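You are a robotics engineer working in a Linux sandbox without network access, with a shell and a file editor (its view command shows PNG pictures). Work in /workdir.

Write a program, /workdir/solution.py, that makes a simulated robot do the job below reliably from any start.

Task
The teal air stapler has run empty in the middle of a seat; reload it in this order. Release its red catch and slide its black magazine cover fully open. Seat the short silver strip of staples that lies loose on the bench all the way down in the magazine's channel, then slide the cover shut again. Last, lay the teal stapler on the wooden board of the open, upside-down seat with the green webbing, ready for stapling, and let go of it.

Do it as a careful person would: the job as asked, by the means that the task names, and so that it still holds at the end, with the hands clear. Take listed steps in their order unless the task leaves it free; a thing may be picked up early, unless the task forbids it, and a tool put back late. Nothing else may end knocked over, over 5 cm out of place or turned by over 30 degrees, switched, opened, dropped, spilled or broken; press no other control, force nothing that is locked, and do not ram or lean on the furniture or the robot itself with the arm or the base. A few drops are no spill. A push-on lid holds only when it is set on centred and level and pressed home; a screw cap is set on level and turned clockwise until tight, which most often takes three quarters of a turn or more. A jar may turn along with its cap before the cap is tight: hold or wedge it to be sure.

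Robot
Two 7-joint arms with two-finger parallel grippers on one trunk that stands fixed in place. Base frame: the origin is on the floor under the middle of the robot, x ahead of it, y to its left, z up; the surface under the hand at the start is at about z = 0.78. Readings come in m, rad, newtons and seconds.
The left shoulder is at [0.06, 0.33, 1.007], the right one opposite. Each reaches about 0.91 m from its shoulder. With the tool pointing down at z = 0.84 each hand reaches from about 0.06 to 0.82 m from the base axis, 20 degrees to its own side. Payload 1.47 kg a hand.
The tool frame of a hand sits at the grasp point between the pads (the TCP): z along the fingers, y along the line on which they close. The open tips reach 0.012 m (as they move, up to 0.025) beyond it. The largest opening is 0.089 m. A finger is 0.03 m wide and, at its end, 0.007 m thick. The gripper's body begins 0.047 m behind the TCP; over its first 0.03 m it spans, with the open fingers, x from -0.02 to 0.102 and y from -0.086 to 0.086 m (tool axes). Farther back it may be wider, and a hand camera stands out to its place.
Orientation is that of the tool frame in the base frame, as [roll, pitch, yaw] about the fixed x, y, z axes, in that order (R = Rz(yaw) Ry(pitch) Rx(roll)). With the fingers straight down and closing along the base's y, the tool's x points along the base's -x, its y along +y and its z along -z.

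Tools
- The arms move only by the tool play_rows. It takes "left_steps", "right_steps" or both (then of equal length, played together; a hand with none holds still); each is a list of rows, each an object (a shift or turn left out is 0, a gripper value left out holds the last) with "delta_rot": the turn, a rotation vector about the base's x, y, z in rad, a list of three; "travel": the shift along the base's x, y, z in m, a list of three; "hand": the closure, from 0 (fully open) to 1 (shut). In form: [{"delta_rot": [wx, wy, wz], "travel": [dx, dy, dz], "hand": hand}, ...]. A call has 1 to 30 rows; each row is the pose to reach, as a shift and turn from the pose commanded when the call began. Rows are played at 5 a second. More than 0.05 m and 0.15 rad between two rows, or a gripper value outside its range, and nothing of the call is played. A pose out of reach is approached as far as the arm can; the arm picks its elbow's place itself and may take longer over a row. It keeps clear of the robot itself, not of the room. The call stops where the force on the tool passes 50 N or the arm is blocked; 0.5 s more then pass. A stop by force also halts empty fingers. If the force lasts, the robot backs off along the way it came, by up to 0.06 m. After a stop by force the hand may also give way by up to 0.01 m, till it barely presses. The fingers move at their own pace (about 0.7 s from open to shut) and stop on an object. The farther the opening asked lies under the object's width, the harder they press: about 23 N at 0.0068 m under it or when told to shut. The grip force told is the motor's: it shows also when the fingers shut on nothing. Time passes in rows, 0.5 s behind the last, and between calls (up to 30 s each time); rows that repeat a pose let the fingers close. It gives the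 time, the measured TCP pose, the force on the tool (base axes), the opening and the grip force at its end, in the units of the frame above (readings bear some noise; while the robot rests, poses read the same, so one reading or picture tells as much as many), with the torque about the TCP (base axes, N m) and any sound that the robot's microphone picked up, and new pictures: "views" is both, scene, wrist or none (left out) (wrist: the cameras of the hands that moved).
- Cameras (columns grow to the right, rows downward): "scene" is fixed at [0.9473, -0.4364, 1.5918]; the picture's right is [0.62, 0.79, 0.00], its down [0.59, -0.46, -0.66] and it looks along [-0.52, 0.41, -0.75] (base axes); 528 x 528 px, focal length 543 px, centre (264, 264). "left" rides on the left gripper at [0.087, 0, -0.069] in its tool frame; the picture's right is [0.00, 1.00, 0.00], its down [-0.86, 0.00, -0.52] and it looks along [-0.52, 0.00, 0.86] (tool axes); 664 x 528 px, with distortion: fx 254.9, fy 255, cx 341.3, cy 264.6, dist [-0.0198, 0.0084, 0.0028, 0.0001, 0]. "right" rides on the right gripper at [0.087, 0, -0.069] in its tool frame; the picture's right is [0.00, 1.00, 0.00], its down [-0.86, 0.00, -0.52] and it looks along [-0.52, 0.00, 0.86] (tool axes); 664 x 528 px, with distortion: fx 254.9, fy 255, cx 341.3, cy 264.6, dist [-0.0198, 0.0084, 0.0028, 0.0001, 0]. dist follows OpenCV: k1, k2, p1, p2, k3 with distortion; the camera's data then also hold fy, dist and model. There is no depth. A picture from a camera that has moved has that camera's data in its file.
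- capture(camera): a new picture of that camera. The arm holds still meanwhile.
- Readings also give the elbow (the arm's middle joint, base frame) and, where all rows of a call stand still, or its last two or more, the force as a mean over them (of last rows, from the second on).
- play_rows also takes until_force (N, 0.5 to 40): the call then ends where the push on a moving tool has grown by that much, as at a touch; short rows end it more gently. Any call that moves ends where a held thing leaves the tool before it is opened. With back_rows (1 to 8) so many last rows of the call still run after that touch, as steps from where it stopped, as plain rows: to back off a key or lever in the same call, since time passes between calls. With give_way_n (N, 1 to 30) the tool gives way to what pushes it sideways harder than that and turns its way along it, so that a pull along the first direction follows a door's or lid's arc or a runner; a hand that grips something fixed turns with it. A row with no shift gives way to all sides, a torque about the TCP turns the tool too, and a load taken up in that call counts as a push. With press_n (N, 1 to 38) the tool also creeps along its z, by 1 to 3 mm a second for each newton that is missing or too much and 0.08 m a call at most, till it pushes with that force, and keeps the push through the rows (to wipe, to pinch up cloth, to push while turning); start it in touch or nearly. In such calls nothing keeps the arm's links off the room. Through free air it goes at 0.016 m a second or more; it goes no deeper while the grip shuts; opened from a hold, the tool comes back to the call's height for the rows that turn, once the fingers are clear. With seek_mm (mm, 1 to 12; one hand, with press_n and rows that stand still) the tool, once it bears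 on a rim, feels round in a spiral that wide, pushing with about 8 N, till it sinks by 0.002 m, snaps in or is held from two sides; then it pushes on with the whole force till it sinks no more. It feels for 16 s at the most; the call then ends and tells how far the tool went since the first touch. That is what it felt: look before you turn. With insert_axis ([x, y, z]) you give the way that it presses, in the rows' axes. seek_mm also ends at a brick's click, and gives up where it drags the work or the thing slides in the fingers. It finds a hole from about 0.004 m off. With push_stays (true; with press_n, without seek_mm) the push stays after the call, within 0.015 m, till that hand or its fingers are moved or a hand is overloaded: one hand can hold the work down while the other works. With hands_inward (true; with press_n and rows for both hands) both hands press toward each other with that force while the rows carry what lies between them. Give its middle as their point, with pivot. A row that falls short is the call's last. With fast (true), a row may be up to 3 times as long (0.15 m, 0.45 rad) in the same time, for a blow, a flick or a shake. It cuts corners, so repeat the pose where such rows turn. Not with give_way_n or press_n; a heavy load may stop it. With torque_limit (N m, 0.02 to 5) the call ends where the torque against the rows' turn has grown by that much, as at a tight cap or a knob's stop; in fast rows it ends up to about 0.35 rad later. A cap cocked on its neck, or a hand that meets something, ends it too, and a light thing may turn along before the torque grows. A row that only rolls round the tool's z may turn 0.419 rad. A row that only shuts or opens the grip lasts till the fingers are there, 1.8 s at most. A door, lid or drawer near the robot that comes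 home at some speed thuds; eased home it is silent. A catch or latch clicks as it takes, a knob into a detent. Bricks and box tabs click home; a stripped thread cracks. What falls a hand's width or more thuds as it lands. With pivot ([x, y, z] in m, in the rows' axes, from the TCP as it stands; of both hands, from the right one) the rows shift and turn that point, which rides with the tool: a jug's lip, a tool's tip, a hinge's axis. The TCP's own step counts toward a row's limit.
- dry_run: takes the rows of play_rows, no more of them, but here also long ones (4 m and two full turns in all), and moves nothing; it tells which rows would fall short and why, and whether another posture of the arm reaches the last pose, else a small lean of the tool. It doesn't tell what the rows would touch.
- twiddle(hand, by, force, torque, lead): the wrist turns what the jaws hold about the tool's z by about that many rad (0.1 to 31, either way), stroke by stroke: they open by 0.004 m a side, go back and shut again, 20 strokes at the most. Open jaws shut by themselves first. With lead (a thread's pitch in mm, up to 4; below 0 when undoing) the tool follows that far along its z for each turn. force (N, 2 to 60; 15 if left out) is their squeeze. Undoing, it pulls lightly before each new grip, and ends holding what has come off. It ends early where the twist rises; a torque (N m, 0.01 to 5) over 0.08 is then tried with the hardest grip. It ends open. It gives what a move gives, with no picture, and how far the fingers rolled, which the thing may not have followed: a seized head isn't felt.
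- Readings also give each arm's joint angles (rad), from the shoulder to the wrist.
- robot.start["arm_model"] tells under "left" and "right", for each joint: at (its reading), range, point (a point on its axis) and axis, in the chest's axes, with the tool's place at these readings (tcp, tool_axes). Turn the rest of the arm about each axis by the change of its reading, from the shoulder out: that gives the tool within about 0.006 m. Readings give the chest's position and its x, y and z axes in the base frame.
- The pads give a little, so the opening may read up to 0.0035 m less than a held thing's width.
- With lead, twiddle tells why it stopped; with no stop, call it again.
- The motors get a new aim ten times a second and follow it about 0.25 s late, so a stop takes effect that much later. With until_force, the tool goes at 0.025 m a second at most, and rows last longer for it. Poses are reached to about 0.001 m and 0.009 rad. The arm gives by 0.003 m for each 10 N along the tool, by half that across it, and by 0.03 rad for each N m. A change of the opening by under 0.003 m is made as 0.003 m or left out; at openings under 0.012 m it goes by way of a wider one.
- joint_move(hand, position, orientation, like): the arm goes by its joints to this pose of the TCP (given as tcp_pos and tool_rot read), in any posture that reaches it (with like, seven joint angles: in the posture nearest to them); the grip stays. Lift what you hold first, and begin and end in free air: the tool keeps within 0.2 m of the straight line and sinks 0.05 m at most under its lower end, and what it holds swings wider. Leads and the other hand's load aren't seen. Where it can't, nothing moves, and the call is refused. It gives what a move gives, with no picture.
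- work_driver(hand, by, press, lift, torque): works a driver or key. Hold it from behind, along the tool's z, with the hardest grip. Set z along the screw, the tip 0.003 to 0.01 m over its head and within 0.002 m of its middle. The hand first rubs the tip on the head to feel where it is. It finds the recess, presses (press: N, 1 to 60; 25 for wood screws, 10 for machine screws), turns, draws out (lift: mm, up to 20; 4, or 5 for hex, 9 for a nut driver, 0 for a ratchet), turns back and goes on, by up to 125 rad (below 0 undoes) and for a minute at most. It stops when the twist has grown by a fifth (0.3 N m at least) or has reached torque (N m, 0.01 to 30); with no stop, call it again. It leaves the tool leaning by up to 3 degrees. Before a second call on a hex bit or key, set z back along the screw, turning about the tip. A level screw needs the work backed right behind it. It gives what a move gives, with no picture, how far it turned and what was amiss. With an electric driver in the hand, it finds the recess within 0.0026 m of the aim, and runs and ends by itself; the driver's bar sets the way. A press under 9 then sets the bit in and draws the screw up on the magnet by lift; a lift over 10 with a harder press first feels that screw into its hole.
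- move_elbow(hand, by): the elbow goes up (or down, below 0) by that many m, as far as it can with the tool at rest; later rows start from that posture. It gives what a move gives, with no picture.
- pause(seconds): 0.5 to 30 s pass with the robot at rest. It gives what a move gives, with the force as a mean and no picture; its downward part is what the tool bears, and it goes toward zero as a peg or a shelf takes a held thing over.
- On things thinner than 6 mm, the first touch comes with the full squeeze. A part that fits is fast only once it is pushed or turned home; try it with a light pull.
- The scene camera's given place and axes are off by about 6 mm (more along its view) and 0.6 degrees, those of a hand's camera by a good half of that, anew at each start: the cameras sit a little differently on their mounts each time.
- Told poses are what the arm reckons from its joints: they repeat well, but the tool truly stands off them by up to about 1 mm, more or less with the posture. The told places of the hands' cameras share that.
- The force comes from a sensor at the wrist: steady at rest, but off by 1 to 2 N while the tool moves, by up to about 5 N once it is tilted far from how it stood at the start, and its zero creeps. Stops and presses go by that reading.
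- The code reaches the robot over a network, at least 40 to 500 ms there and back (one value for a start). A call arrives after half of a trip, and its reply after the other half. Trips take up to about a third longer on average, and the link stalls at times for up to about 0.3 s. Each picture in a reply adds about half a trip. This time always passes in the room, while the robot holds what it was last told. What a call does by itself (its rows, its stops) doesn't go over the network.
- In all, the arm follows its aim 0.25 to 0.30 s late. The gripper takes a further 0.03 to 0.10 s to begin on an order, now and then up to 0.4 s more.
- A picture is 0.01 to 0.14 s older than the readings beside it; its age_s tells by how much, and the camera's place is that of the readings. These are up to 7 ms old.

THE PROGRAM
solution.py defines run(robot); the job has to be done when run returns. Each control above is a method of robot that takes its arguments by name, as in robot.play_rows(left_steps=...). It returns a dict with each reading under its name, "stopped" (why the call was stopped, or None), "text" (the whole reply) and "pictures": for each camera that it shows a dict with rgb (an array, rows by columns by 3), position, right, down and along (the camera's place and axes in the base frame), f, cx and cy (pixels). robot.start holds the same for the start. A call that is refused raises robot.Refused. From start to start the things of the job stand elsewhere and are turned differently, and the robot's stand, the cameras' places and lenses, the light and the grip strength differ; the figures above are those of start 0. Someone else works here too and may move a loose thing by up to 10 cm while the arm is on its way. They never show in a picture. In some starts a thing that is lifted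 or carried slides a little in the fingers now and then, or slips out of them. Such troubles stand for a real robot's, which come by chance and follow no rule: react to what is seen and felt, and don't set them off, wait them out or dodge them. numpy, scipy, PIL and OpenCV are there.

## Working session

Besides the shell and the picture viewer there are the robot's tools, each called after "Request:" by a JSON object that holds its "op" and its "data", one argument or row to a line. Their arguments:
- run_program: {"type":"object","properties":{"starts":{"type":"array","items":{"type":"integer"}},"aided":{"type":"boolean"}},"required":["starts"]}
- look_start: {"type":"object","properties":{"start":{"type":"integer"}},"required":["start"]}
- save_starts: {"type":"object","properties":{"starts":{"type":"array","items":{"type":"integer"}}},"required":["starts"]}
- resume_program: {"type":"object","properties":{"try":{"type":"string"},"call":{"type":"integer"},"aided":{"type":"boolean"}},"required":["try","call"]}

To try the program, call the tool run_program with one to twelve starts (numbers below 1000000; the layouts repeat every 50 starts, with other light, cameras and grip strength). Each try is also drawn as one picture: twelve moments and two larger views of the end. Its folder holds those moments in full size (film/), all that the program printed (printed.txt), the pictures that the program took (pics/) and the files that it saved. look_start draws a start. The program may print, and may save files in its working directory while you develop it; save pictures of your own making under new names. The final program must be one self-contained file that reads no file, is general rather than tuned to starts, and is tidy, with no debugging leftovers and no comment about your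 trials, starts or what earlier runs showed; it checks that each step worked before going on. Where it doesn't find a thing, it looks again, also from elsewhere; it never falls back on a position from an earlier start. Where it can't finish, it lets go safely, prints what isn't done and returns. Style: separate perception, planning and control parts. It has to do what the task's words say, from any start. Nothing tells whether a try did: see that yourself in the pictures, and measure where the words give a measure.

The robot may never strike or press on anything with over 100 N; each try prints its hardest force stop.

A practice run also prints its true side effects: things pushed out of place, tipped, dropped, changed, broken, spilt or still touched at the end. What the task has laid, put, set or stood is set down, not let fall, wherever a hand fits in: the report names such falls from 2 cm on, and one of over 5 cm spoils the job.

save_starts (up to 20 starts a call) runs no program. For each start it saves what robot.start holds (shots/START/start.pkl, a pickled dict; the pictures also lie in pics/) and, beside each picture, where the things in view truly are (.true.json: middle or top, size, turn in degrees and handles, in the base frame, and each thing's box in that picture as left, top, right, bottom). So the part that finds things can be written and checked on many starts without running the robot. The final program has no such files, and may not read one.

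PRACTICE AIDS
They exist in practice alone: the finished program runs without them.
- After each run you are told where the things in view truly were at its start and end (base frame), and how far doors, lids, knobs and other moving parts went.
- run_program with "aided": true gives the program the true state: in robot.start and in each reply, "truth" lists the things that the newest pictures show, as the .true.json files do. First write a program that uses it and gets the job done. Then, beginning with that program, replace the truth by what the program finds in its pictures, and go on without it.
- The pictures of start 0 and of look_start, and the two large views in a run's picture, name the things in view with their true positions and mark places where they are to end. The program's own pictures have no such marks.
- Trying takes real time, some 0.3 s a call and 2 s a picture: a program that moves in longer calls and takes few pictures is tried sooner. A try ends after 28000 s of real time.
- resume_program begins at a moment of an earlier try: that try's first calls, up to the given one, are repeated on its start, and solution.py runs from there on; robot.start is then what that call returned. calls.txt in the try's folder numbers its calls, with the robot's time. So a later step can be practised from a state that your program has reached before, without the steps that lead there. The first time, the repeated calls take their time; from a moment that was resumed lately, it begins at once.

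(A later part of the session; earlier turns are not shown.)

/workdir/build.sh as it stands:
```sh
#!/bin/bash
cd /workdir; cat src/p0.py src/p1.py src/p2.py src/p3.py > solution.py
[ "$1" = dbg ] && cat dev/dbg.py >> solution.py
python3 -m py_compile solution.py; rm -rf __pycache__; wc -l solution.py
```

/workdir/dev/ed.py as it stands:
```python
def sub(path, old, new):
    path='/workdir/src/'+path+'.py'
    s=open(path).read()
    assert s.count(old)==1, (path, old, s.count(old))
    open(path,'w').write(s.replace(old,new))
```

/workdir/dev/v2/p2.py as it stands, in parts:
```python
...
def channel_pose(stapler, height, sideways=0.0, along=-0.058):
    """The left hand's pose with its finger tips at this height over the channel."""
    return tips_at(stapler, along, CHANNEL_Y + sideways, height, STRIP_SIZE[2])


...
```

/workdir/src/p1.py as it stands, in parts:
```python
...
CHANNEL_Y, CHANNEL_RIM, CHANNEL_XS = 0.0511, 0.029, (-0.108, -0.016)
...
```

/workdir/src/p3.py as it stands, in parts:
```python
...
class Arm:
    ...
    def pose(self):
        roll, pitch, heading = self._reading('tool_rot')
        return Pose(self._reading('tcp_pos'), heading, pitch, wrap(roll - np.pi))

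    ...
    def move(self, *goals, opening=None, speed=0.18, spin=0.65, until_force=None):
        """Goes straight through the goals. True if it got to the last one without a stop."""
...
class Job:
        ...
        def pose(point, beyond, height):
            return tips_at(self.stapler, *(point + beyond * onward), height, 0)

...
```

Request:
{"op": "run_program", "data": {
  "starts": [51,102,154,205,257,308,359,410],
  "aided": true
}}

```text
start 51: the program ran to its end; ended at 308 s after 139 calls; force stops 0; side effects: none; picture: runs/033_start51/film.png
truly, at the start (base frame, m): magazine cover middle [0.506, -0.203, 0.813], slid to 0.0 (shut 0.0, open 0.095); staple strip middle [0.66, -0.34, 0.783], turned -28.0 degrees; teal stapler magazine top [0.558, -0.193, 0.797], turned -170.0 degrees; air stapler middle [0.488, -0.154, 0.803], turned -170.0 degrees; board of the open seat top [0.574, 0.308, 0.85], turned -121.0 degrees; teal stapler catch middle [0.426, -0.193, 0.816], slid to -0.0 (shut 0.0, open 0.01); loose thread middle [0.469, 0.045, 0.781]; stapler trigger middle [0.539, -0.161, 0.803], turned to -0.0 degrees (shut 0.0, open 17.0); loose thread middle [0.578, 0.0, 0.781]; seat cover edge middle [0.569, 0.31, 0.841], its own corners [[0.505, 0.628, 0.882], [0.251, 0.213, 0.882], [0.64, 0.012, 0.885], [0.869, 0.388, 0.886]], 36% lying open; open seat middle [0.572, 0.305, 0.817], turned -121.0 degrees; seat wadding middle [0.379, 0.421, 0.841], its own corners [[0.455, 0.57, 0.852], [0.281, 0.3, 0.854], [0.281, 0.243, 0.829], [0.493, 0.589, 0.829]], 86% lying open; loose thread middle [0.731, -0.463, 0.781]
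truly, at the end (base frame, m): magazine cover middle [0.752, 0.263, 0.883], slid to 0.0 (shut 0.0, open 0.095); teal stapler magazine top [0.779, 0.309, 0.867], turned -120.0 degrees; air stapler middle [0.704, 0.281, 0.873], turned -120.0 degrees; board of the open seat top [0.574, 0.308, 0.85], turned -121.0 degrees; seat wadding middle [0.379, 0.421, 0.841], its own corners [[0.455, 0.57, 0.852], [0.281, 0.3, 0.854], [0.281, 0.243, 0.829], [0.493, 0.589, 0.829]], 86% lying open; seat cover edge middle [0.569, 0.309, 0.84], its own corners [[0.505, 0.628, 0.882], [0.254, 0.213, 0.882], [0.634, 0.016, 0.884], [0.869, 0.388, 0.886]], 40% lying open; open seat middle [0.572, 0.305, 0.817], turned -121.0 degrees; teal stapler catch middle [0.684, 0.214, 0.886], slid to 0.01 (shut 0.0, open 0.01); stapler trigger middle [0.742, 0.316, 0.873], turned to -0.0 degrees (shut 0.0, open 17.0)
truly, parts that move: magazine cover slides from 0 (shut) to 95 (open) mm: 0 at the start, 0 to 95 on the way, 0 at the end; teal stapler catch slides from 0 (shut) to 10 (open) mm: -0 at the start, -0 to 10 on the way, 10 at the end; stapler trigger turns from 0 (shut) to 17 (open) degrees: -0 at the start, -0 to -0 on the way, -0 at the end
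Done: find the things.
Done: put the stapler where both hands reach it.
Done: release the catch.
Done: open the cover.
Done: seat the strip.
Done: shut the cover.
Done: lay the stapler on the board.

start 102: the program ran to its end; ended at 272 s after 135 calls; force stops 0; side effects: none; picture: runs/033_start102/film.png
truly, at the start (base frame, m): magazine cover middle [0.524, -0.335, 0.813], slid to 0.0 (shut 0.0, open 0.095); staple strip middle [0.66, -0.34, 0.783], turned -28.0 degrees; teal stapler magazine top [0.551, -0.29, 0.797], turned -121.0 degrees; air stapler middle [0.475, -0.317, 0.803], turned -121.0 degrees; board of the open seat top [0.574, 0.308, 0.85], turned -121.0 degrees; loose thread middle [0.469, 0.045, 0.781]; loose thread middle [0.578, 0.0, 0.781]; teal stapler catch middle [0.463, -0.388, 0.816], slid to -0.0 (shut 0.0, open 0.01); stapler trigger middle [0.514, -0.283, 0.803], turned to -0.0 degrees (shut 0.0, open 17.0); seat cover edge middle [0.569, 0.31, 0.841], its own corners [[0.505, 0.628, 0.882], [0.251, 0.213, 0.882], [0.64, 0.012, 0.885], [0.869, 0.388, 0.886]], 36% lying open; open seat middle [0.572, 0.305, 0.817], turned -121.0 degrees
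truly, at the end (base frame, m): magazine cover middle [0.753, 0.265, 0.883], slid to 0.0 (shut 0.0, open 0.095); teal stapler magazine top [0.779, 0.311, 0.867], turned -120.0 degrees; air stapler middle [0.704, 0.283, 0.873], turned -120.0 degrees; board of the open seat top [0.574, 0.308, 0.85], turned -121.0 degrees; seat wadding middle [0.379, 0.421, 0.841], its own corners [[0.455, 0.57, 0.852], [0.281, 0.3, 0.854], [0.281, 0.243, 0.829], [0.492, 0.589, 0.829]], 86% lying open; seat cover edge middle [0.569, 0.31, 0.84], its own corners [[0.505, 0.628, 0.882], [0.251, 0.213, 0.882], [0.639, 0.016, 0.885], [0.869, 0.388, 0.886]], 36% lying open; open seat middle [0.572, 0.305, 0.817], turned -121.0 degrees; teal stapler catch middle [0.685, 0.216, 0.886], slid to 0.01 (shut 0.0, open 0.01); stapler trigger middle [0.742, 0.318, 0.873], turned to -0.0 degrees (shut 0.0, open 17.0); loose thread middle [0.731, -0.463, 0.781]
truly, parts that move: magazine cover slides from 0 (shut) to 95 (open) mm: 0 at the start, 0 to 95 on the way, 0 at the end; teal stapler catch slides from 0 (shut) to 10 (open) mm: -0 at the start, -0 to 10 on the way, 10 at the end; stapler trigger turns from 0 (shut) to 17 (open) degrees: -0 at the start, -0 to -0 on the way, -0 at the end
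Done: find the things.
Done: put the stapler where both hands reach it.
Done: release the catch.
Done: open the cover.
Done: seat the strip.
Done: shut the cover.
Done: lay the stapler on the board.

start 154: the program ran to its end; ended at 270 s after 141 calls; force stops 0; side effects: none; picture: runs/033_start154/film.png
truly, at the start (base frame, m): magazine cover middle [0.577, -0.232, 0.813], slid to 0.0 (shut 0.0, open 0.095); staple strip middle [0.71, -0.34, 0.783], turned -28.0 degrees; teal stapler magazine top [0.595, -0.182, 0.797], turned -111.0 degrees; air stapler middle [0.526, -0.222, 0.803], turned -111.0 degrees; board of the open seat top [0.624, 0.308, 0.85], turned -121.0 degrees; teal stapler catch middle [0.527, -0.294, 0.816], slid to -0.0 (shut 0.0, open 0.01); loose thread middle [0.519, 0.045, 0.781]; stapler trigger middle [0.558, -0.181, 0.803], turned to -0.0 degrees (shut 0.0, open 17.0); loose thread middle [0.628, 0.0, 0.781]; seat cover edge middle [0.619, 0.31, 0.841], its own corners [[0.555, 0.628, 0.882], [0.301, 0.213, 0.882], [0.69, 0.012, 0.885], [0.919, 0.388, 0.886]], 36% lying open; loose thread middle [0.781, -0.463, 0.781]; open seat middle [0.622, 0.305, 0.817], turned -121.0 degrees; seat wadding middle [0.429, 0.421, 0.841], its own corners [[0.505, 0.57, 0.852], [0.331, 0.3, 0.854], [0.331, 0.243, 0.829], [0.543, 0.589, 0.829]], 86% lying open
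truly, at the end (base frame, m): magazine cover middle [0.802, 0.264, 0.883], slid to -0.0 (shut 0.0, open 0.095); teal stapler magazine top [0.829, 0.309, 0.867], turned -120.0 degrees; air stapler middle [0.753, 0.281, 0.873], turned -120.0 degrees; board of the open seat top [0.624, 0.308, 0.85], turned -121.0 degrees; seat wadding middle [0.429, 0.421, 0.841], its own corners [[0.505, 0.57, 0.852], [0.331, 0.3, 0.854], [0.331, 0.243, 0.829], [0.543, 0.589, 0.829]], 86% lying open; seat cover edge middle [0.62, 0.311, 0.84], its own corners [[0.555, 0.628, 0.882], [0.298, 0.213, 0.881], [0.692, 0.019, 0.885], [0.919, 0.388, 0.886]], 37% lying open; open seat middle [0.622, 0.305, 0.817], turned -121.0 degrees; teal stapler catch middle [0.734, 0.215, 0.886], slid to 0.01 (shut 0.0, open 0.01); stapler trigger middle [0.792, 0.316, 0.873], turned to -0.0 degrees (shut 0.0, open 17.0)
truly, parts that move: magazine cover slides from 0 (shut) to 95 (open) mm: 0 at the start, 0 to 95 on the way, -0 at the end; teal stapler catch slides from 0 (shut) to 10 (open) mm: -0 at the start, -0 to 10 on the way, 10 at the end; stapler trigger turns from 0 (shut) to 17 (open) degrees: -0 at the start, -0 to -0 on the way, -0 at the end
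Done: find the things.
Done: put the stapler where both hands reach it.
Done: release the catch.
Done: open the cover.
Done: seat the strip.
Done: shut the cover.
Done: lay the stapler on the board.

start 205: the program ran to its end; ended at 291 s after 145 calls; force stops 0; side effects: none; picture: runs/033_start205/film.png
truly, at the start (base frame, m): magazine cover middle [0.502, -0.39, 0.813], slid to 0.0 (shut 0.0, open 0.095); staple strip middle [0.66, -0.39, 0.783], turned -28.0 degrees; teal stapler magazine top [0.507, -0.338, 0.797], turned -96.0 degrees; air stapler middle [0.45, -0.394, 0.803], turned -96.0 degrees; board of the open seat top [0.574, 0.258, 0.85], turned -121.0 degrees; teal stapler catch middle [0.47, -0.464, 0.816], slid to -0.0 (shut 0.0, open 0.01); loose thread middle [0.469, -0.005, 0.781]; loose thread middle [0.578, -0.05, 0.781]; stapler trigger middle [0.471, -0.347, 0.803], turned to -0.0 degrees (shut 0.0, open 17.0); seat cover edge middle [0.569, 0.26, 0.841], its own corners [[0.505, 0.578, 0.882], [0.251, 0.163, 0.882], [0.64, -0.038, 0.885], [0.869, 0.338, 0.886]], 36% lying open
truly, at the end (base frame, m): magazine cover middle [0.753, 0.211, 0.883], slid to 0.0 (shut 0.0, open 0.095); teal stapler magazine top [0.779, 0.257, 0.867], turned -120.0 degrees; air stapler middle [0.704, 0.229, 0.873], turned -120.0 degrees; board of the open seat top [0.574, 0.258, 0.85], turned -121.0 degrees; seat wadding middle [0.379, 0.371, 0.841], its own corners [[0.455, 0.52, 0.852], [0.281, 0.25, 0.854], [0.281, 0.193, 0.829], [0.492, 0.539, 0.829]], 86% lying open; seat cover edge middle [0.57, 0.262, 0.84], its own corners [[0.505, 0.578, 0.882], [0.249, 0.164, 0.881], [0.642, -0.032, 0.885], [0.869, 0.338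, 0.886]], 37% lying open; open seat middle [0.572, 0.255, 0.817], turned -121.0 degrees; teal stapler catch middle [0.685, 0.162, 0.886], slid to 0.01 (shut 0.0, open 0.01); stapler trigger middle [0.742, 0.264, 0.873], turned to -0.0 degrees (shut 0.0, open 17.0); air hose middle [0.427, -0.157, 0.717]
truly, parts that move: magazine cover slides from 0 (shut) to 95 (open) mm: 0 at the start, 0 to 95 on the way, 0 at the end; teal stapler catch slides from 0 (shut) to 10 (open) mm: -0 at the start, -0 to 10 on the way, 10 at the end; stapler trigger turns from 0 (shut) to 17 (open) degrees: -0 at the start, -0 to -0 on the way, -0 at the end
Done: find the things.
Done: put the stapler where both hands reach it.
Done: release the catch.
Done: open the cover.
Done: seat the strip.
Done: shut the cover.
Done: lay the stapler on the board.

start 257: the program ran to its end; ended at 322 s after 151 calls; force stops 0; side effects: none; picture: runs/033_start257/film.png
truly, at the start (base frame, m): magazine cover middle [0.61, -0.367, 0.813], slid to 0.0 (shut 0.0, open 0.095); staple strip middle [0.71, -0.39, 0.783], turned -28.0 degrees; teal stapler magazine top [0.617, -0.314, 0.797], turned -98.0 degrees; air stapler middle [0.558, -0.369, 0.803], turned -98.0 degrees; board of the open seat top [0.624, 0.258, 0.85], turned -121.0 degrees; teal stapler catch middle [0.576, -0.439, 0.816], slid to -0.0 (shut 0.0, open 0.01); stapler trigger middle [0.58, -0.322, 0.803], turned to -0.0 degrees (shut 0.0, open 17.0); loose thread middle [0.519, -0.005, 0.781]; loose thread middle [0.628, -0.05, 0.781]; seat cover edge middle [0.619, 0.26, 0.841], its own corners [[0.555, 0.578, 0.882], [0.301, 0.163, 0.882], [0.69, -0.038, 0.885], [0.919, 0.338, 0.886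]], 36% lying open; loose thread middle [0.781, -0.513, 0.781]; open seat middle [0.622, 0.255, 0.817], turned -121.0 degrees
truly, at the end (base frame, m): magazine cover middle [0.799, 0.215, 0.883], slid to 0.0 (shut 0.0, open 0.095); teal stapler magazine top [0.825, 0.26, 0.867], turned -120.0 degrees; air stapler middle [0.75, 0.232, 0.873], turned -120.0 degrees; board of the open seat top [0.624, 0.258, 0.85], turned -121.0 degrees; seat wadding middle [0.429, 0.371, 0.841], its own corners [[0.505, 0.52, 0.852], [0.331, 0.25, 0.854], [0.331, 0.193, 0.829], [0.543, 0.539, 0.829]], 86% lying open; seat cover edge middle [0.62, 0.262, 0.841], its own corners [[0.555, 0.578, 0.882], [0.298, 0.163, 0.881], [0.692, -0.036, 0.885], [0.919, 0.338, 0.886]], 36% lying open; open seat middle [0.622, 0.255, 0.817], turned -121.0 degrees; teal stapler catch middle [0.731, 0.166, 0.886], slid to 0.01 (shut 0.0, open 0.01); air hose middle [0.475, -0.157, 0.719]; stapler trigger middle [0.788, 0.267, 0.873], turned to -0.0 degrees (shut 0.0, open 17.0)
truly, parts that move: magazine cover slides from 0 (shut) to 95 (open) mm: 0 at the start, 0 to 95 on the way, 0 at the end; teal stapler catch slides from 0 (shut) to 10 (open) mm: -0 at the start, -0 to 10 on the way, 10 at the end; stapler trigger turns from 0 (shut) to 17 (open) degrees: -0 at the start, -0 to -0 on the way, -0 at the end
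Done: find the things.
Done: put the stapler where both hands reach it.
Done: release the catch.
Done: open the cover.
Done: seat the strip.
Done: shut the cover.
Done: lay the stapler on the board.

start 308: the program ran to its end; ended at 315 s after 142 calls; force stops 0; side effects: none; picture: runs/033_start308/film.png
truly, at the start (base frame, m): magazine cover middle [0.444, -0.202, 0.813], slid to 0.0 (shut 0.0, open 0.095); staple strip middle [0.61, -0.34, 0.783], turned -28.0 degrees; teal stapler magazine top [0.45, -0.149, 0.797], turned -96.0 degrees; air stapler middle [0.393, -0.206, 0.803], turned -96.0 degrees; board of the open seat top [0.524, 0.308, 0.85], turned -121.0 degrees; loose thread middle [0.419, 0.045, 0.781]; loose thread middle [0.528, 0.0, 0.781]; teal stapler catch middle [0.413, -0.275, 0.816], slid to -0.0 (shut 0.0, open 0.01); stapler trigger middle [0.413, -0.158, 0.803], turned to -0.0 degrees (shut 0.0, open 17.0); seat cover edge middle [0.519, 0.31, 0.841], its own corners [[0.455, 0.628, 0.882], [0.201, 0.213, 0.882], [0.59, 0.012, 0.885], [0.819, 0.388, 0.886]], 36% lying open; open seat middle [0.522, 0.305, 0.817], turned -121.0 degrees; loose thread middle [0.749, 0.095, 0.781]; loose thread middle [0.681, -0.463, 0.781]; seat wadding middle [0.329, 0.421, 0.841], its own corners [[0.405, 0.57, 0.852], [0.231, 0.3, 0.854], [0.231, 0.243, 0.829], [0.442, 0.589, 0.829]], 86% lying open; flat screwdriver middle [0.717, -0.374, 0.791], turned 132.0 degrees; loose thread middle [0.739, -0.247, 0.781]
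truly, at the end (base frame, m): magazine cover middle [0.701, 0.264, 0.883], slid to 0.0 (shut 0.0, open 0.095); teal stapler magazine top [0.728, 0.309, 0.867], turned -120.0 degrees; air stapler middle [0.653, 0.282, 0.873], turned -120.0 degrees; board of the open seat top [0.524, 0.308, 0.85], turned -121.0 degrees; seat wadding middle [0.329, 0.421, 0.841], its own corners [[0.405, 0.57, 0.852], [0.231, 0.3, 0.854], [0.231, 0.243, 0.829], [0.442, 0.589, 0.829]], 86% lying open; seat cover edge middle [0.519, 0.31, 0.84], its own corners [[0.455, 0.628, 0.882], [0.2, 0.213, 0.881], [0.59, 0.018, 0.885], [0.819, 0.388, 0.886]], 36% lying open; open seat middle [0.522, 0.305, 0.817], turned -121.0 degrees; teal stapler catch middle [0.634, 0.215, 0.886], slid to 0.01 (shut 0.0, open 0.01); stapler trigger middle [0.691, 0.317, 0.873], turned to -0.0 degrees (shut 0.0, open 17.0); loose thread middle [0.681, -0.463, 0.781]; flat screwdriver middle [0.717, -0.374, 0.791], turned 132.0 degrees; seat standing on its edge middle [0.602, -0.832, 1.022], turned -57.0 degrees
truly, parts that move: magazine cover slides from 0 (shut) to 95 (open) mm: 0 at the start, 0 to 95 on the way, 0 at the end; teal stapler catch slides from 0 (shut) to 10 (open) mm: -0 at the start, -0 to 10 on the way, 10 at the end; stapler trigger turns from 0 (shut) to 17 (open) degrees: -0 at the start, -0 to -0 on the way, -0 at the end
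Done: find the things.
Done: put the stapler where both hands reach it.
Done: release the catch.
Done: open the cover.
Done: seat the strip.
Done: shut the cover.
Done: lay the stapler on the board.

start 359: the program ran to its end; ended at 287 s after 143 calls; force stops 0; side effects: none; picture: runs/033_start359/film.png
truly, at the start (base frame, m): magazine cover middle [0.456, -0.393, 0.813], slid to 0.0 (shut 0.0, open 0.095); staple strip middle [0.61, -0.34, 0.783], turned -28.0 degrees; teal stapler magazine top [0.49, -0.353, 0.797], turned -130.0 degrees; air stapler middle [0.411, -0.367, 0.803], turned -130.0 degrees; board of the open seat top [0.524, 0.308, 0.85], turned -121.0 degrees; teal stapler catch middle [0.388, -0.436, 0.816], slid to -0.0 (shut 0.0, open 0.01); stapler trigger middle [0.455, -0.34, 0.803], turned to -0.0 degrees (shut 0.0, open 17.0); loose thread middle [0.681, -0.463, 0.781]; loose thread middle [0.419, 0.045, 0.781]; loose thread middle [0.528, 0.0, 0.781]; flat screwdriver middle [0.717, -0.374, 0.791], turned 132.0 degrees; seat standing on its edge middle [0.601, -0.832, 1.022], turned -57.0 degrees; loose thread middle [0.689, 0.0, 0.781]; loose thread middle [0.739, -0.247, 0.781]
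truly, at the end (base frame, m): magazine cover middle [0.702, 0.265, 0.883], slid to 0.0 (shut 0.0, open 0.095); teal stapler magazine top [0.729, 0.311, 0.867], turned -121.0 degrees; air stapler middle [0.653, 0.283, 0.873], turned -121.0 degrees; board of the open seat top [0.524, 0.308, 0.85], turned -121.0 degrees; seat wadding middle [0.329, 0.421, 0.841], its own corners [[0.405, 0.57, 0.852], [0.231, 0.3, 0.854], [0.231, 0.243, 0.829], [0.443, 0.589, 0.829]], 86% lying open; seat cover edge middle [0.518, 0.309, 0.84], its own corners [[0.455, 0.628, 0.882], [0.202, 0.213, 0.882], [0.587, 0.017, 0.885], [0.819, 0.388, 0.886]], 38% lying open; open seat middle [0.522, 0.305, 0.817], turned -121.0 degrees; teal stapler catch middle [0.634, 0.217, 0.886], slid to 0.01 (shut 0.0, open 0.01); stapler trigger middle [0.692, 0.318, 0.873], turned to -0.0 degrees (shut 0.0, open 17.0); loose thread middle [0.681, -0.463, 0.781]; flat screwdriver middle [0.717, -0.374, 0.791], turned 132.0 degrees; air hose middle [0.387, -0.133, 0.722]; seat standing on its edge middle [0.601, -0.832, 1.022], turned -57.0 degrees
truly, parts that move: magazine cover slides from 0 (shut) to 95 (open) mm: 0 at the start, 0 to 95 on the way, 0 at the end; teal stapler catch slides from 0 (shut) to 10 (open) mm: -0 at the start, -0 to 10 on the way, 10 at the end; stapler trigger turns from 0 (shut) to 17 (open) degrees: -0 at the start, -0 to -0 on the way, -0 at the end
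Done: find the things.
Done: put the stapler where both hands reach it.
Done: release the catch.
Done: open the cover.
Done: seat the strip.
Done: shut the cover.
Done: lay the stapler on the board.

start 410: the program ran to its end; ended at 293 s after 139 calls; force stops 0; side effects: none; picture: runs/033_start410/film.png
truly, at the start (base frame, m): magazine cover middle [0.486, -0.148, 0.813], slid to 0.0 (shut 0.0, open 0.095); staple strip middle [0.66, -0.34, 0.783], turned -28.0 degrees; teal stapler magazine top [0.486, -0.096, 0.797], turned -90.0 degrees; air stapler middle [0.435, -0.158, 0.803], turned -90.0 degrees; board of the open seat top [0.574, 0.308, 0.85], turned -121.0 degrees; loose thread middle [0.469, 0.045, 0.781]; loose thread middle [0.578, 0.0, 0.781]; seat cover edge middle [0.569, 0.31, 0.841], its own corners [[0.505, 0.628, 0.882], [0.251, 0.213, 0.882], [0.64, 0.012, 0.885], [0.869, 0.388, 0.886]], 36% lying open; stapler trigger middle [0.45, -0.108, 0.803], turned to -0.0 degrees (shut 0.0, open 17.0); teal stapler catch middle [0.462, -0.225, 0.816], slid to -0.0 (shut 0.0, open 0.01); open seat middle [0.572, 0.305, 0.817], turned -121.0 degrees; seat wadding middle [0.379, 0.421, 0.841], its own corners [[0.455, 0.57, 0.852], [0.281, 0.3, 0.854], [0.281, 0.243, 0.829], [0.493, 0.589, 0.829]], 86% lying open
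truly, at the end (base frame, m): magazine cover middle [0.751, 0.261, 0.883], slid to 0.0 (shut 0.0, open 0.095); teal stapler magazine top [0.777, 0.306, 0.867], turned -120.0 degrees; air stapler middle [0.702, 0.278, 0.873], turned -120.0 degrees; board of the open seat top [0.574, 0.308, 0.85], turned -121.0 degrees; seat wadding middle [0.379, 0.421, 0.841], its own corners [[0.455, 0.57, 0.852], [0.281, 0.3, 0.854], [0.281, 0.243, 0.829], [0.493, 0.589, 0.829]], 86% lying open; seat cover edge middle [0.571, 0.312, 0.84], its own corners [[0.505, 0.628, 0.882], [0.249, 0.214, 0.881], [0.642, 0.019, 0.885], [0.869, 0.388, 0.886]], 38% lying open; open seat middle [0.572, 0.305, 0.817], turned -121.0 degrees; teal stapler catch middle [0.683, 0.212, 0.886], slid to 0.01 (shut 0.0, open 0.01); stapler trigger middle [0.74, 0.313, 0.873], turned to -0.0 degrees (shut 0.0, open 17.0)
truly, parts that move: magazine cover slides from 0 (shut) to 95 (open) mm: 0 at the start, 0 to 95 on the way, 0 at the end; stapler trigger turns from 0 (shut) to 17 (open) degrees: -0 at the start, -0 to -0 on the way, -0 at the end; teal stapler catch slides from 0 (shut) to 10 (open) mm: -0 at the start, -0 to 10 on the way, 10 at the end
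Done: find the things.
Done: put the stapler where both hands reach it.
Done: release the catch.
Done: open the cover.
Done: seat the strip.
Done: shut the cover.
Done: lay the stapler on the board.
```

```bash
cd /workdir && cp src/p?.py dev/v2/ && for d in runs/033_*; do echo $d; grep -h -E "CHANNEL|strip_in_channel|stapler False|OOR|Trouble" $d/trace.txt | cut -c1-260; done
```

```text
runs/033_start102
      CHANNEL thr 78 [2, 4, 9, 13, 26, 34, 35, 34, 225, 239, 233, 226, 217, 202, 187, 176, 167, 171, 108, 31, 34, 36, 37]
      strip_in_channel (np.float64(-0.05549999999999995), {'name': 'staple strip', 'centre': [0.5, -0.125, 0.803], 'size': [0.04, 0.012, 0.006], 'yaw': -92.0, 'tilt': 90, 'foot_top_z': [0.797, 0.809]})
runs/033_start154
      CHANNEL thr 90 [3, 6, 9, 14, 37, 50, 50, 79, 240, 238, 238, 237, 233, 219, 204, 197, 183, 183, 69, 22, 27, 35, 32]
      strip_in_channel (np.float64(-0.058999999999999955), {'name': 'staple strip', 'centre': [0.529, -0.123, 0.803], 'size': [0.04, 0.012, 0.006], 'yaw': -92.0, 'tilt': 90, 'foot_top_z': [0.797, 0.809]})
runs/033_start205
      CHANNEL thr 74 [4, 5, 10, 17, 28, 37, 41, 39, 145, 216, 215, 212, 208, 200, 189, 182, 177, 175, 126, 28, 26, 31, 32]
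      strip_in_channel (np.float64(-0.05499999999999995), {'name': 'staple strip', 'centre': [0.5, -0.138, 0.803], 'size': [0.04, 0.012, 0.006], 'yaw': -93.0, 'tilt': 90, 'foot_top_z': [0.797, 0.809]})
runs/033_start257
      stapler False [ 0.4876 -0.18    0.78  ] -91.2 cover 95.3 catch 10.0 ([33, 53, 32, 46], [33, 53, 32, 54]) ('TRUE', [0.488, -0.18, 0.803], -92.0, 0, 0.095, 0.01)
      CHANNEL thr 102 [5, 13, 13, 24, 47, 57, 61, 63, 240, 254, 255, 254, 253, 251, 238, 224, 214, 210, 106, 30, 34, 42, 41]
      strip_in_channel (np.float64(-0.05599999999999996), {'name': 'staple strip', 'centre': [0.541, -0.125, 0.803], 'size': [0.04, 0.012, 0.006], 'yaw': -92.0, 'tilt': 90, 'foot_top_z': [0.797, 0.809]})
runs/033_start308
      CHANNEL thr 74 [4, 3, 7, 15, 27, 36, 39, 38, 201, 222, 220, 215, 209, 199, 189, 179, 174, 165, 75, 22, 28, 35, 35]
      strip_in_channel (np.float64(-0.05699999999999995), {'name': 'staple strip', 'centre': [0.501, -0.126, 0.803], 'size': [0.04, 0.012, 0.006], 'yaw': -92.0, 'tilt': 90, 'foot_top_z': [0.797, 0.809]})
runs/033_start359
      CHANNEL thr 90 [10, 13, 7, 20, 35, 46, 49, 54, 252, 254, 248, 248, 241, 233, 210, 196, 184, 185, 103, 33, 38, 41, 39]
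      strip_in_channel (np.float64(-0.057499999999999954), {'name': 'staple strip', 'centre': [0.499, -0.124, 0.803], 'size': [0.04, 0.012, 0.006], 'yaw': -91.0, 'tilt': 90, 'foot_top_z': [0.797, 0.809]})
runs/033_start410
      CHANNEL thr 80 [3, 5, 11, 11, 24, 39, 40, 43, 218, 248, 246, 243, 235, 220, 196, 172, 160, 149, 69, 24, 27, 28, 31]
      strip_in_channel (np.float64(-0.056999999999999953), {'name': 'staple strip', 'centre': [0.504, -0.127, 0.803], 'size': [0.04, 0.012, 0.006], 'yaw': -92.0, 'tilt': 90, 'foot_top_z': [0.797, 0.809]})
runs/033_start51
      CHANNEL thr 84 [2, 2, 3, 15, 32, 42, 46, 45, 241, 244, 242, 238, 231, 221, 209, 198, 200, 189, 85, 24, 30, 37, 38]
      strip_in_channel (np.float64(-0.05599999999999996), {'name': 'staple strip', 'centre': [0.503, -0.125, 0.803], 'size': [0.04, 0.012, 0.006], 'yaw': -91.0, 'tilt': 90, 'foot_top_z': [0.797, 0.809]})
```

```bash
cd /workdir && grep -n -B6 -A14 "stapler False" runs/033_start257/trace.txt | cut -c1-200 | sed 's/ q \[[^]]*\]//'; ls runs/033_start257/pics | tr '\n' ' '
```

```text
103- 169.7 hand_over play r [0.6273, -0.2283, 0.8454] h-90 w54.0 g0 F [-0.4, 0.4, 0.3]  
104- 171.5 hand_over play r [0.6267, -0.2712, 0.8883] h-90 w54.0 g0 F [-0.3, 0.5, 0.2]  
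105- 176.8 park play r [0.4002, -0.4391, 1.0297] h-0 w54.0 g0 F [-0.1, 0.3, 0.2]  
106- 179.3 lower_into_channel play l [0.5884, -0.1641, 0.8591] h-37 w6.0 g26 F [-0.1, 0.2, 0.0]  ['left hand out of reach, approached as far as the arm can: row 
107- 180.4 lower_into_channel play l [0.583, -0.159, 0.8587] h-42 w6.0 g26 F [-0.5, 0.2, 0.1]  ['left hand out of reach, approached as far as the arm can: row 2 
108- 180.4 see_stapler capt l [0.583, -0.159, 0.8587] h-42 w6.0 g26 F [-0.5, 0.2, 0.1]  
109:      stapler False [ 0.4876 -0.18    0.78  ] -91.2 cover 95.3 catch 10.0 ([33, 53, 32, 46], [33, 53, 32, 54]) ('TRUE', [0.488, -0.18, 0.803], -92.0, 0, 0.095, 0.01)
110- 185.8 park play l [0.42, 0.4002, 1.0604] h-0 w6.0 g26 F [-0.4, -0.1, 0.0]  
111- 190.5 inspect play r [0.4978, -0.1657, 0.9598] h-91 w54.0 g0 F [-0.4, 0.2, 0.2]  
112- 190.5 see_stapler capt r [0.4978, -0.1657, 0.9598] h-91 w54.0 g0 F [-0.4, 0.2, 0.2]  
113-      stapler True [ 0.4879 -0.1803  0.78  ] -91.3 cover 95.2 catch 10.0 ([32, 53, 32, 45], [32, 53, 32, 53]) ('TRUE', [0.488, -0.18, 0.803], -92.0, 0, 0.095, 0.01)
114- 194.8 park play r [0.3992, -0.4405, 1.0307] h0 w54.0 g0 F [0.0, 0.4, 0.0]  
115- 199.7 lower_into_channel play l [0.5402, -0.1231, 0.8621] h-91 w6.0 g26 F [-0.7, 0.0, 0.1]  
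116- 199.7 see_stapler capt l [0.5402, -0.1231, 0.8621] h-91 w6.0 g26 F [-0.7, 0.0, 0.1]  
117-      stapler True [ 0.4884 -0.1812  0.78  ] -91.4 cover 95.0 catch None ([37, 109, 25, 0], [37, 109, 33, 0]) ('TRUE', [0.488, -0.18, 0.803], -92.0, 0, 0.095, 0.01)
118- 201.4 lower_into_channel play l [0.5407, -0.1249, 0.8469] h-92 w6.0 g26 F [-0.4, 0.2, 0.1]  
119- 204.3 lower_into_channel play l [0.5411, -0.1248, 0.8344] h-92 w6.0 g26 F [-0.5, 0.1, 0.5]  
120- 205.4 lower_into_channel play l [0.5411, -0.125, 0.8348] h-92 w13.9 g0 F [-0.3, -0.1, 1.0]  
121- 206.8 lower_into_channel play l [0.5413, -0.1241, 0.855] h-92 w13.9 g0 F [-0.6, 0.4, 0.0]  
122- 207.9 strip_is_seated play l [0.5415, -0.1077, 0.8934] h-92 w30.0 g0 F [-0.8, 0.3, -0.4]  
123- 207.9 strip_is_seated capt l [0.5415, -0.1077, 0.8934] h-92 w30.0 g0 F [-0.8, 0.3, -0.4]  
000_left.json 000_left.png 000_right.json 000_right.png 000_scene.json 000_scene.png 001_right.json 001_right.png 002_left.json 002_left.png 003_scene.json 003_scene.png 005_left.json 005_left.png 012_right.json 012_right.png 014_right.json 014_right.png 033_right.json 033_right.png 035_right.json 035_right.png 055_right.json 055_right.png 057_right.json 057_right.png 060_right.json 060_right.png 062_right.json 062_right.png 082_right.json 082_right.png 084_right.json 084_right.png 088_right.json 088_right.png 114_left.json 114_left.png 118_right.json 118_right.png 121_left.json 121_left.png 128_left.json 128_left.png 135_right.json 135_right.png 138_right.json 138_right.png 155_right.json 155_right.png 159_left.json 159_left.png 161_left.json 161_left.png 163_left.json 163_left.png 172_left.json 172_left.png 183_left.json 183_left.png 
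```

```bash
cd /workdir && sed -n 90,108p runs/033_start257/trace.txt | cut -c1-330; for d in runs/033_* runs/022_*; do echo $d $(grep -c -E "out of reach|OOR" $d/trace.txt); done; grep -h -E "lower_into_channel play" runs/033_start154/trace.txt | cut -c1-200;  grep -h -E "hand_over play l" runs/033_start154/trace.txt | cut -c1-200
```

```text
 148.5 pick_strip play r [0.7096, -0.3907, 0.8038] h-118 w54.5 g0 F [0.0, 0.3, -0.2] q [-0.3, 0.8, 0.3, 1.3, -0.2, 1.0, 2.1]  
 149.8 pick_strip play r [0.7097, -0.3906, 0.804] h-118 w40.1 g27 F [-0.2, 0.1, -0.1] q [-0.3, 0.8, 0.3, 1.3, -0.2, 1.0, 2.1]  
 151.6 pick_strip play r [0.7094, -0.3895, 0.8449] h-118 w40.1 g27 F [-0.2, 0.2, -0.2] q [-0.3, 0.8, 0.3, 1.3, -0.2, 1.1, 2.1]  
      plan_hand_over [ 0.627 -0.213  0.83 ]
 154.3 hand_over play r [0.6276, -0.2288, 0.8454] h-91 w40.1 g26 F [-0.1, 0.2, -0.2] q [-0.7, 0.7, 0.8, 1.8, 0.3, 0.9, 1.3]  
 155.2 hand_over play r [0.6264, -0.2284, 0.8444] h-90 w40.1 g27 F [-0.1, 0.2, 0.1] q [-0.8, 0.8, 0.8, 1.8, 0.4, 0.9, 1.3]  
 156.2 hand_over play r [0.627, -0.2283, 0.8456] h-90 w40.1 g27 F [0.0, 0.1, 0.1] q [-0.7, 0.7, 0.8, 1.8, 0.3, 0.9, 1.3]  
 161.5 hand_over play l [0.6277, -0.1608, 0.8841] h0 w24.0 g0 F [-0.6, 0.1, 0.4] q [0.4, 0.8, 0.2, 1.3, 0.8, 0.7, 0.0]  
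 163.2 hand_over play l [0.6266, -0.177, 0.8645] h0 w24.0 g0 F [-0.1, 0.0, 0.2] q [0.5, 0.9, 0.2, 1.2, 0.8, 0.7, 0.0]  
 164.2 hand_over play l [0.6264, -0.1774, 0.8651] h0 w24.0 g0 F [-0.2, 0.1, 0.0] q [0.5, 0.9, 0.2, 1.2, 0.8, 0.7, 0.0]  
 165.1 hand_over play l [0.6272, -0.1779, 0.8653] h0 w24.0 g0 F [-0.1, 0.3, -0.1] q [0.5, 0.9, 0.2, 1.2, 0.8, 0.7, 0.1]  
 167.2 hand_over play l [0.6268, -0.1952, 0.848] h0 w24.0 g0 F [-0.4, 0.1, 0.2] q [0.5, 1.0, 0.2, 1.2, 0.7, 0.7, 0.1]  
 168.6 hand_over play l [0.6267, -0.1954, 0.8484] h0 w6.0 g26 F [-0.2, -0.4, 1.0] q [0.5, 1.0, 0.2, 1.2, 0.7, 0.7, 0.1]  
 169.7 hand_over play r [0.6273, -0.2283, 0.8454] h-90 w54.0 g0 F [-0.4, 0.4, 0.3] q [-0.7, 0.7, 0.8, 1.8, 0.3, 0.9, 1.3]  
 171.5 hand_over play r [0.6267, -0.2712, 0.8883] h-90 w54.0 g0 F [-0.3, 0.5, 0.2] q [-0.8, 0.7, 0.8, 1.7, 0.3, 1.0, 1.3]  
 176.8 park play r [0.4002, -0.4391, 1.0297] h-0 w54.0 g0 F [-0.1, 0.3, 0.2] q [-1.1, -0.5, 0.6, 2.2, 0.3, 1.3, -0.6]  
 179.3 lower_into_channel play l [0.5884, -0.1641, 0.8591] h-37 w6.0 g26 F [-0.1, 0.2, 0.0] q [0.6, 1.3, 0.1, 0.4, 0.3, 1.5, -0.1]  ['left hand out of reach, approached as far as the arm can: row 9 (row 9: the arm is stretched; short by 0.005 m and 0.105 rad)']
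 180.4 lower_into_channel play l [0.583, -0.159, 0.8587] h-42 w6.0 g26 F [-0.5, 0.2, 0.1] q [0.6, 1.3, 0.1, 0.4, 0.3, 1.5, -0.1]  ['left hand out of reach, approached as far as the arm can: row 2 (row 2: the arm is stretched; short by 0.004 m and 0.105 rad)']
 180.4 see_stapler capt l [0.583, -0.159, 0.8587] h-42 w6.0 g26 F [-0.5, 0.2, 0.1] q [0.6, 1.3, 0.1, 0.4, 0.3, 1.5, -0.1]  
runs/033_start102 0
runs/033_start154 0
runs/033_start205 0
runs/033_start257 2
runs/033_start308 0
runs/033_start359 0
runs/033_start410 0
runs/033_start51 0
runs/022_start0 0
runs/022_start13 3
runs/022_start15 0
runs/022_start21 0
runs/022_start3 0
runs/022_start6 0
 158.0 lower_into_channel play l [0.5298, -0.1234, 0.8777] h-92 w5.9 g27 F [0.0, 0.2, -0.1] q [0.7, 0.7, 0.1, 1.3, -0.1, 1.2, -0.8]  
 159.0 lower_into_channel play l [0.5312, -0.1242, 0.8618] h-92 w5.9 g27 F [0.2, 0.0, 0.1] q [0.7, 0.7, 0.1, 1.3, -0.1, 1.1, -0.8]  
 160.3 lower_into_channel play l [0.5286, -0.1237, 0.8465] h-92 w5.9 g28 F [0.3, 0.0, 0.1] q [0.7, 0.7, 0.1, 1.3, -0.1, 1.1, -0.8]  
 161.1 lower_into_channel play l [0.5287, -0.1237, 0.8467] h-92 w5.9 g27 F [0.2, 0.0, 0.1] q [0.7, 0.7, 0.1, 1.3, -0.1, 1.1, -0.8]  
 163.9 lower_into_channel play l [0.529, -0.1239, 0.8347] h-92 w5.9 g27 F [0.2, 0.1, 0.2] q [0.7, 0.8, 0.1, 1.3, -0.1, 1.1, -0.8]  
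 164.9 lower_into_channel play l [0.529, -0.1238, 0.8347] h-92 w14.0 g0 F [0.1, 0.1, 0.3] q [0.7, 0.8, 0.1, 1.3, -0.1, 1.1, -0.8]  
 166.1 lower_into_channel play l [0.529, -0.1238, 0.856] h-92 w14.0 g0 F [0.3, 0.0, 0.0] q [0.7, 0.7, 0.1, 1.3, -0.1, 1.1, -0.8]  
 140.9 hand_over play l [0.6183, -0.1118, 0.8836] h0 w24.1 g0 F [0.8, 0.0, 1.0] q [0.3, 0.7, 0.2, 1.5, 0.8, 0.7, -0.1]  
 142.5 hand_over play l [0.6179, -0.1292, 0.8655] h-0 w24.1 g0 F [0.9, 0.0, 0.6] q [0.4, 0.8, 0.3, 1.4, 0.8, 0.7, -0.1]  
 144.5 hand_over play l [0.6186, -0.1469, 0.8471] h0 w24.1 g0 F [0.8, -0.1, 0.5] q [0.4, 0.8, 0.3, 1.4, 0.8, 0.7, -0.1]  
 145.7 hand_over play l [0.6183, -0.1473, 0.8471] h-0 w5.9 g28 F [0.6, -0.3, 1.0] q [0.4, 0.8, 0.3, 1.4, 0.8, 0.7, -0.1]  
```

```bash
cd /workdir && grep -E "out of reach|OOR" runs/022_start13/trace.txt | cut -c1-300; cd dev && python3 - <<'EOF'
from ed import sub
sub('p3', """        arm = self.left
        arm.move(channel_pose(self.stapler, CHANNEL_RIM + 0.043), speed=0.1)
""", """        arm, above = self.left, channel_pose(self.stapler, CHANNEL_RIM + 0.043)
        arm.move(replace(above, heading=arm.pose.heading), above, speed=0.1)
""")
EOF
cd /workdir && ./build.sh dbg
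```

```text
  30.9 set_stapler_down play r [0.674, -0.1083, 0.9416] h1 w0.0 F [0.2, 0.2, -0.6] q [0.6, 1.2, -0.5, 0.4, 0.0, 1.8, 0.3]  ['right hand out of reach, approached as far as the arm can: row 2 (row 2: the arm is stretched; short by 0.014 m and 0.0 rad)']
  34.4 park play r [0.6717, -0.1084, 0.9493] h1 w88.8 F [0.2, 0.4, -0.9] q [0.6, 1.1, -0.5, 0.4, -0.0, 1.8, 0.3]  ['right hand out of reach, approached as far as the arm can: row 1 (row 1: the arm is stretched; short by 0.011 m and 0.0 rad)']
  35.3 park play r [0.6707, -0.1094, 0.9532] h1 w88.8 F [0.3, 0.1, -0.3] q [0.6, 1.1, -0.5, 0.4, -0.0, 1.8, 0.3]  ['right hand out of reach, approached as far as the arm can: row 1 (row 1: the arm is stretched; short by 0.026 m and 0.0 rad)']
1511 solution.py
```

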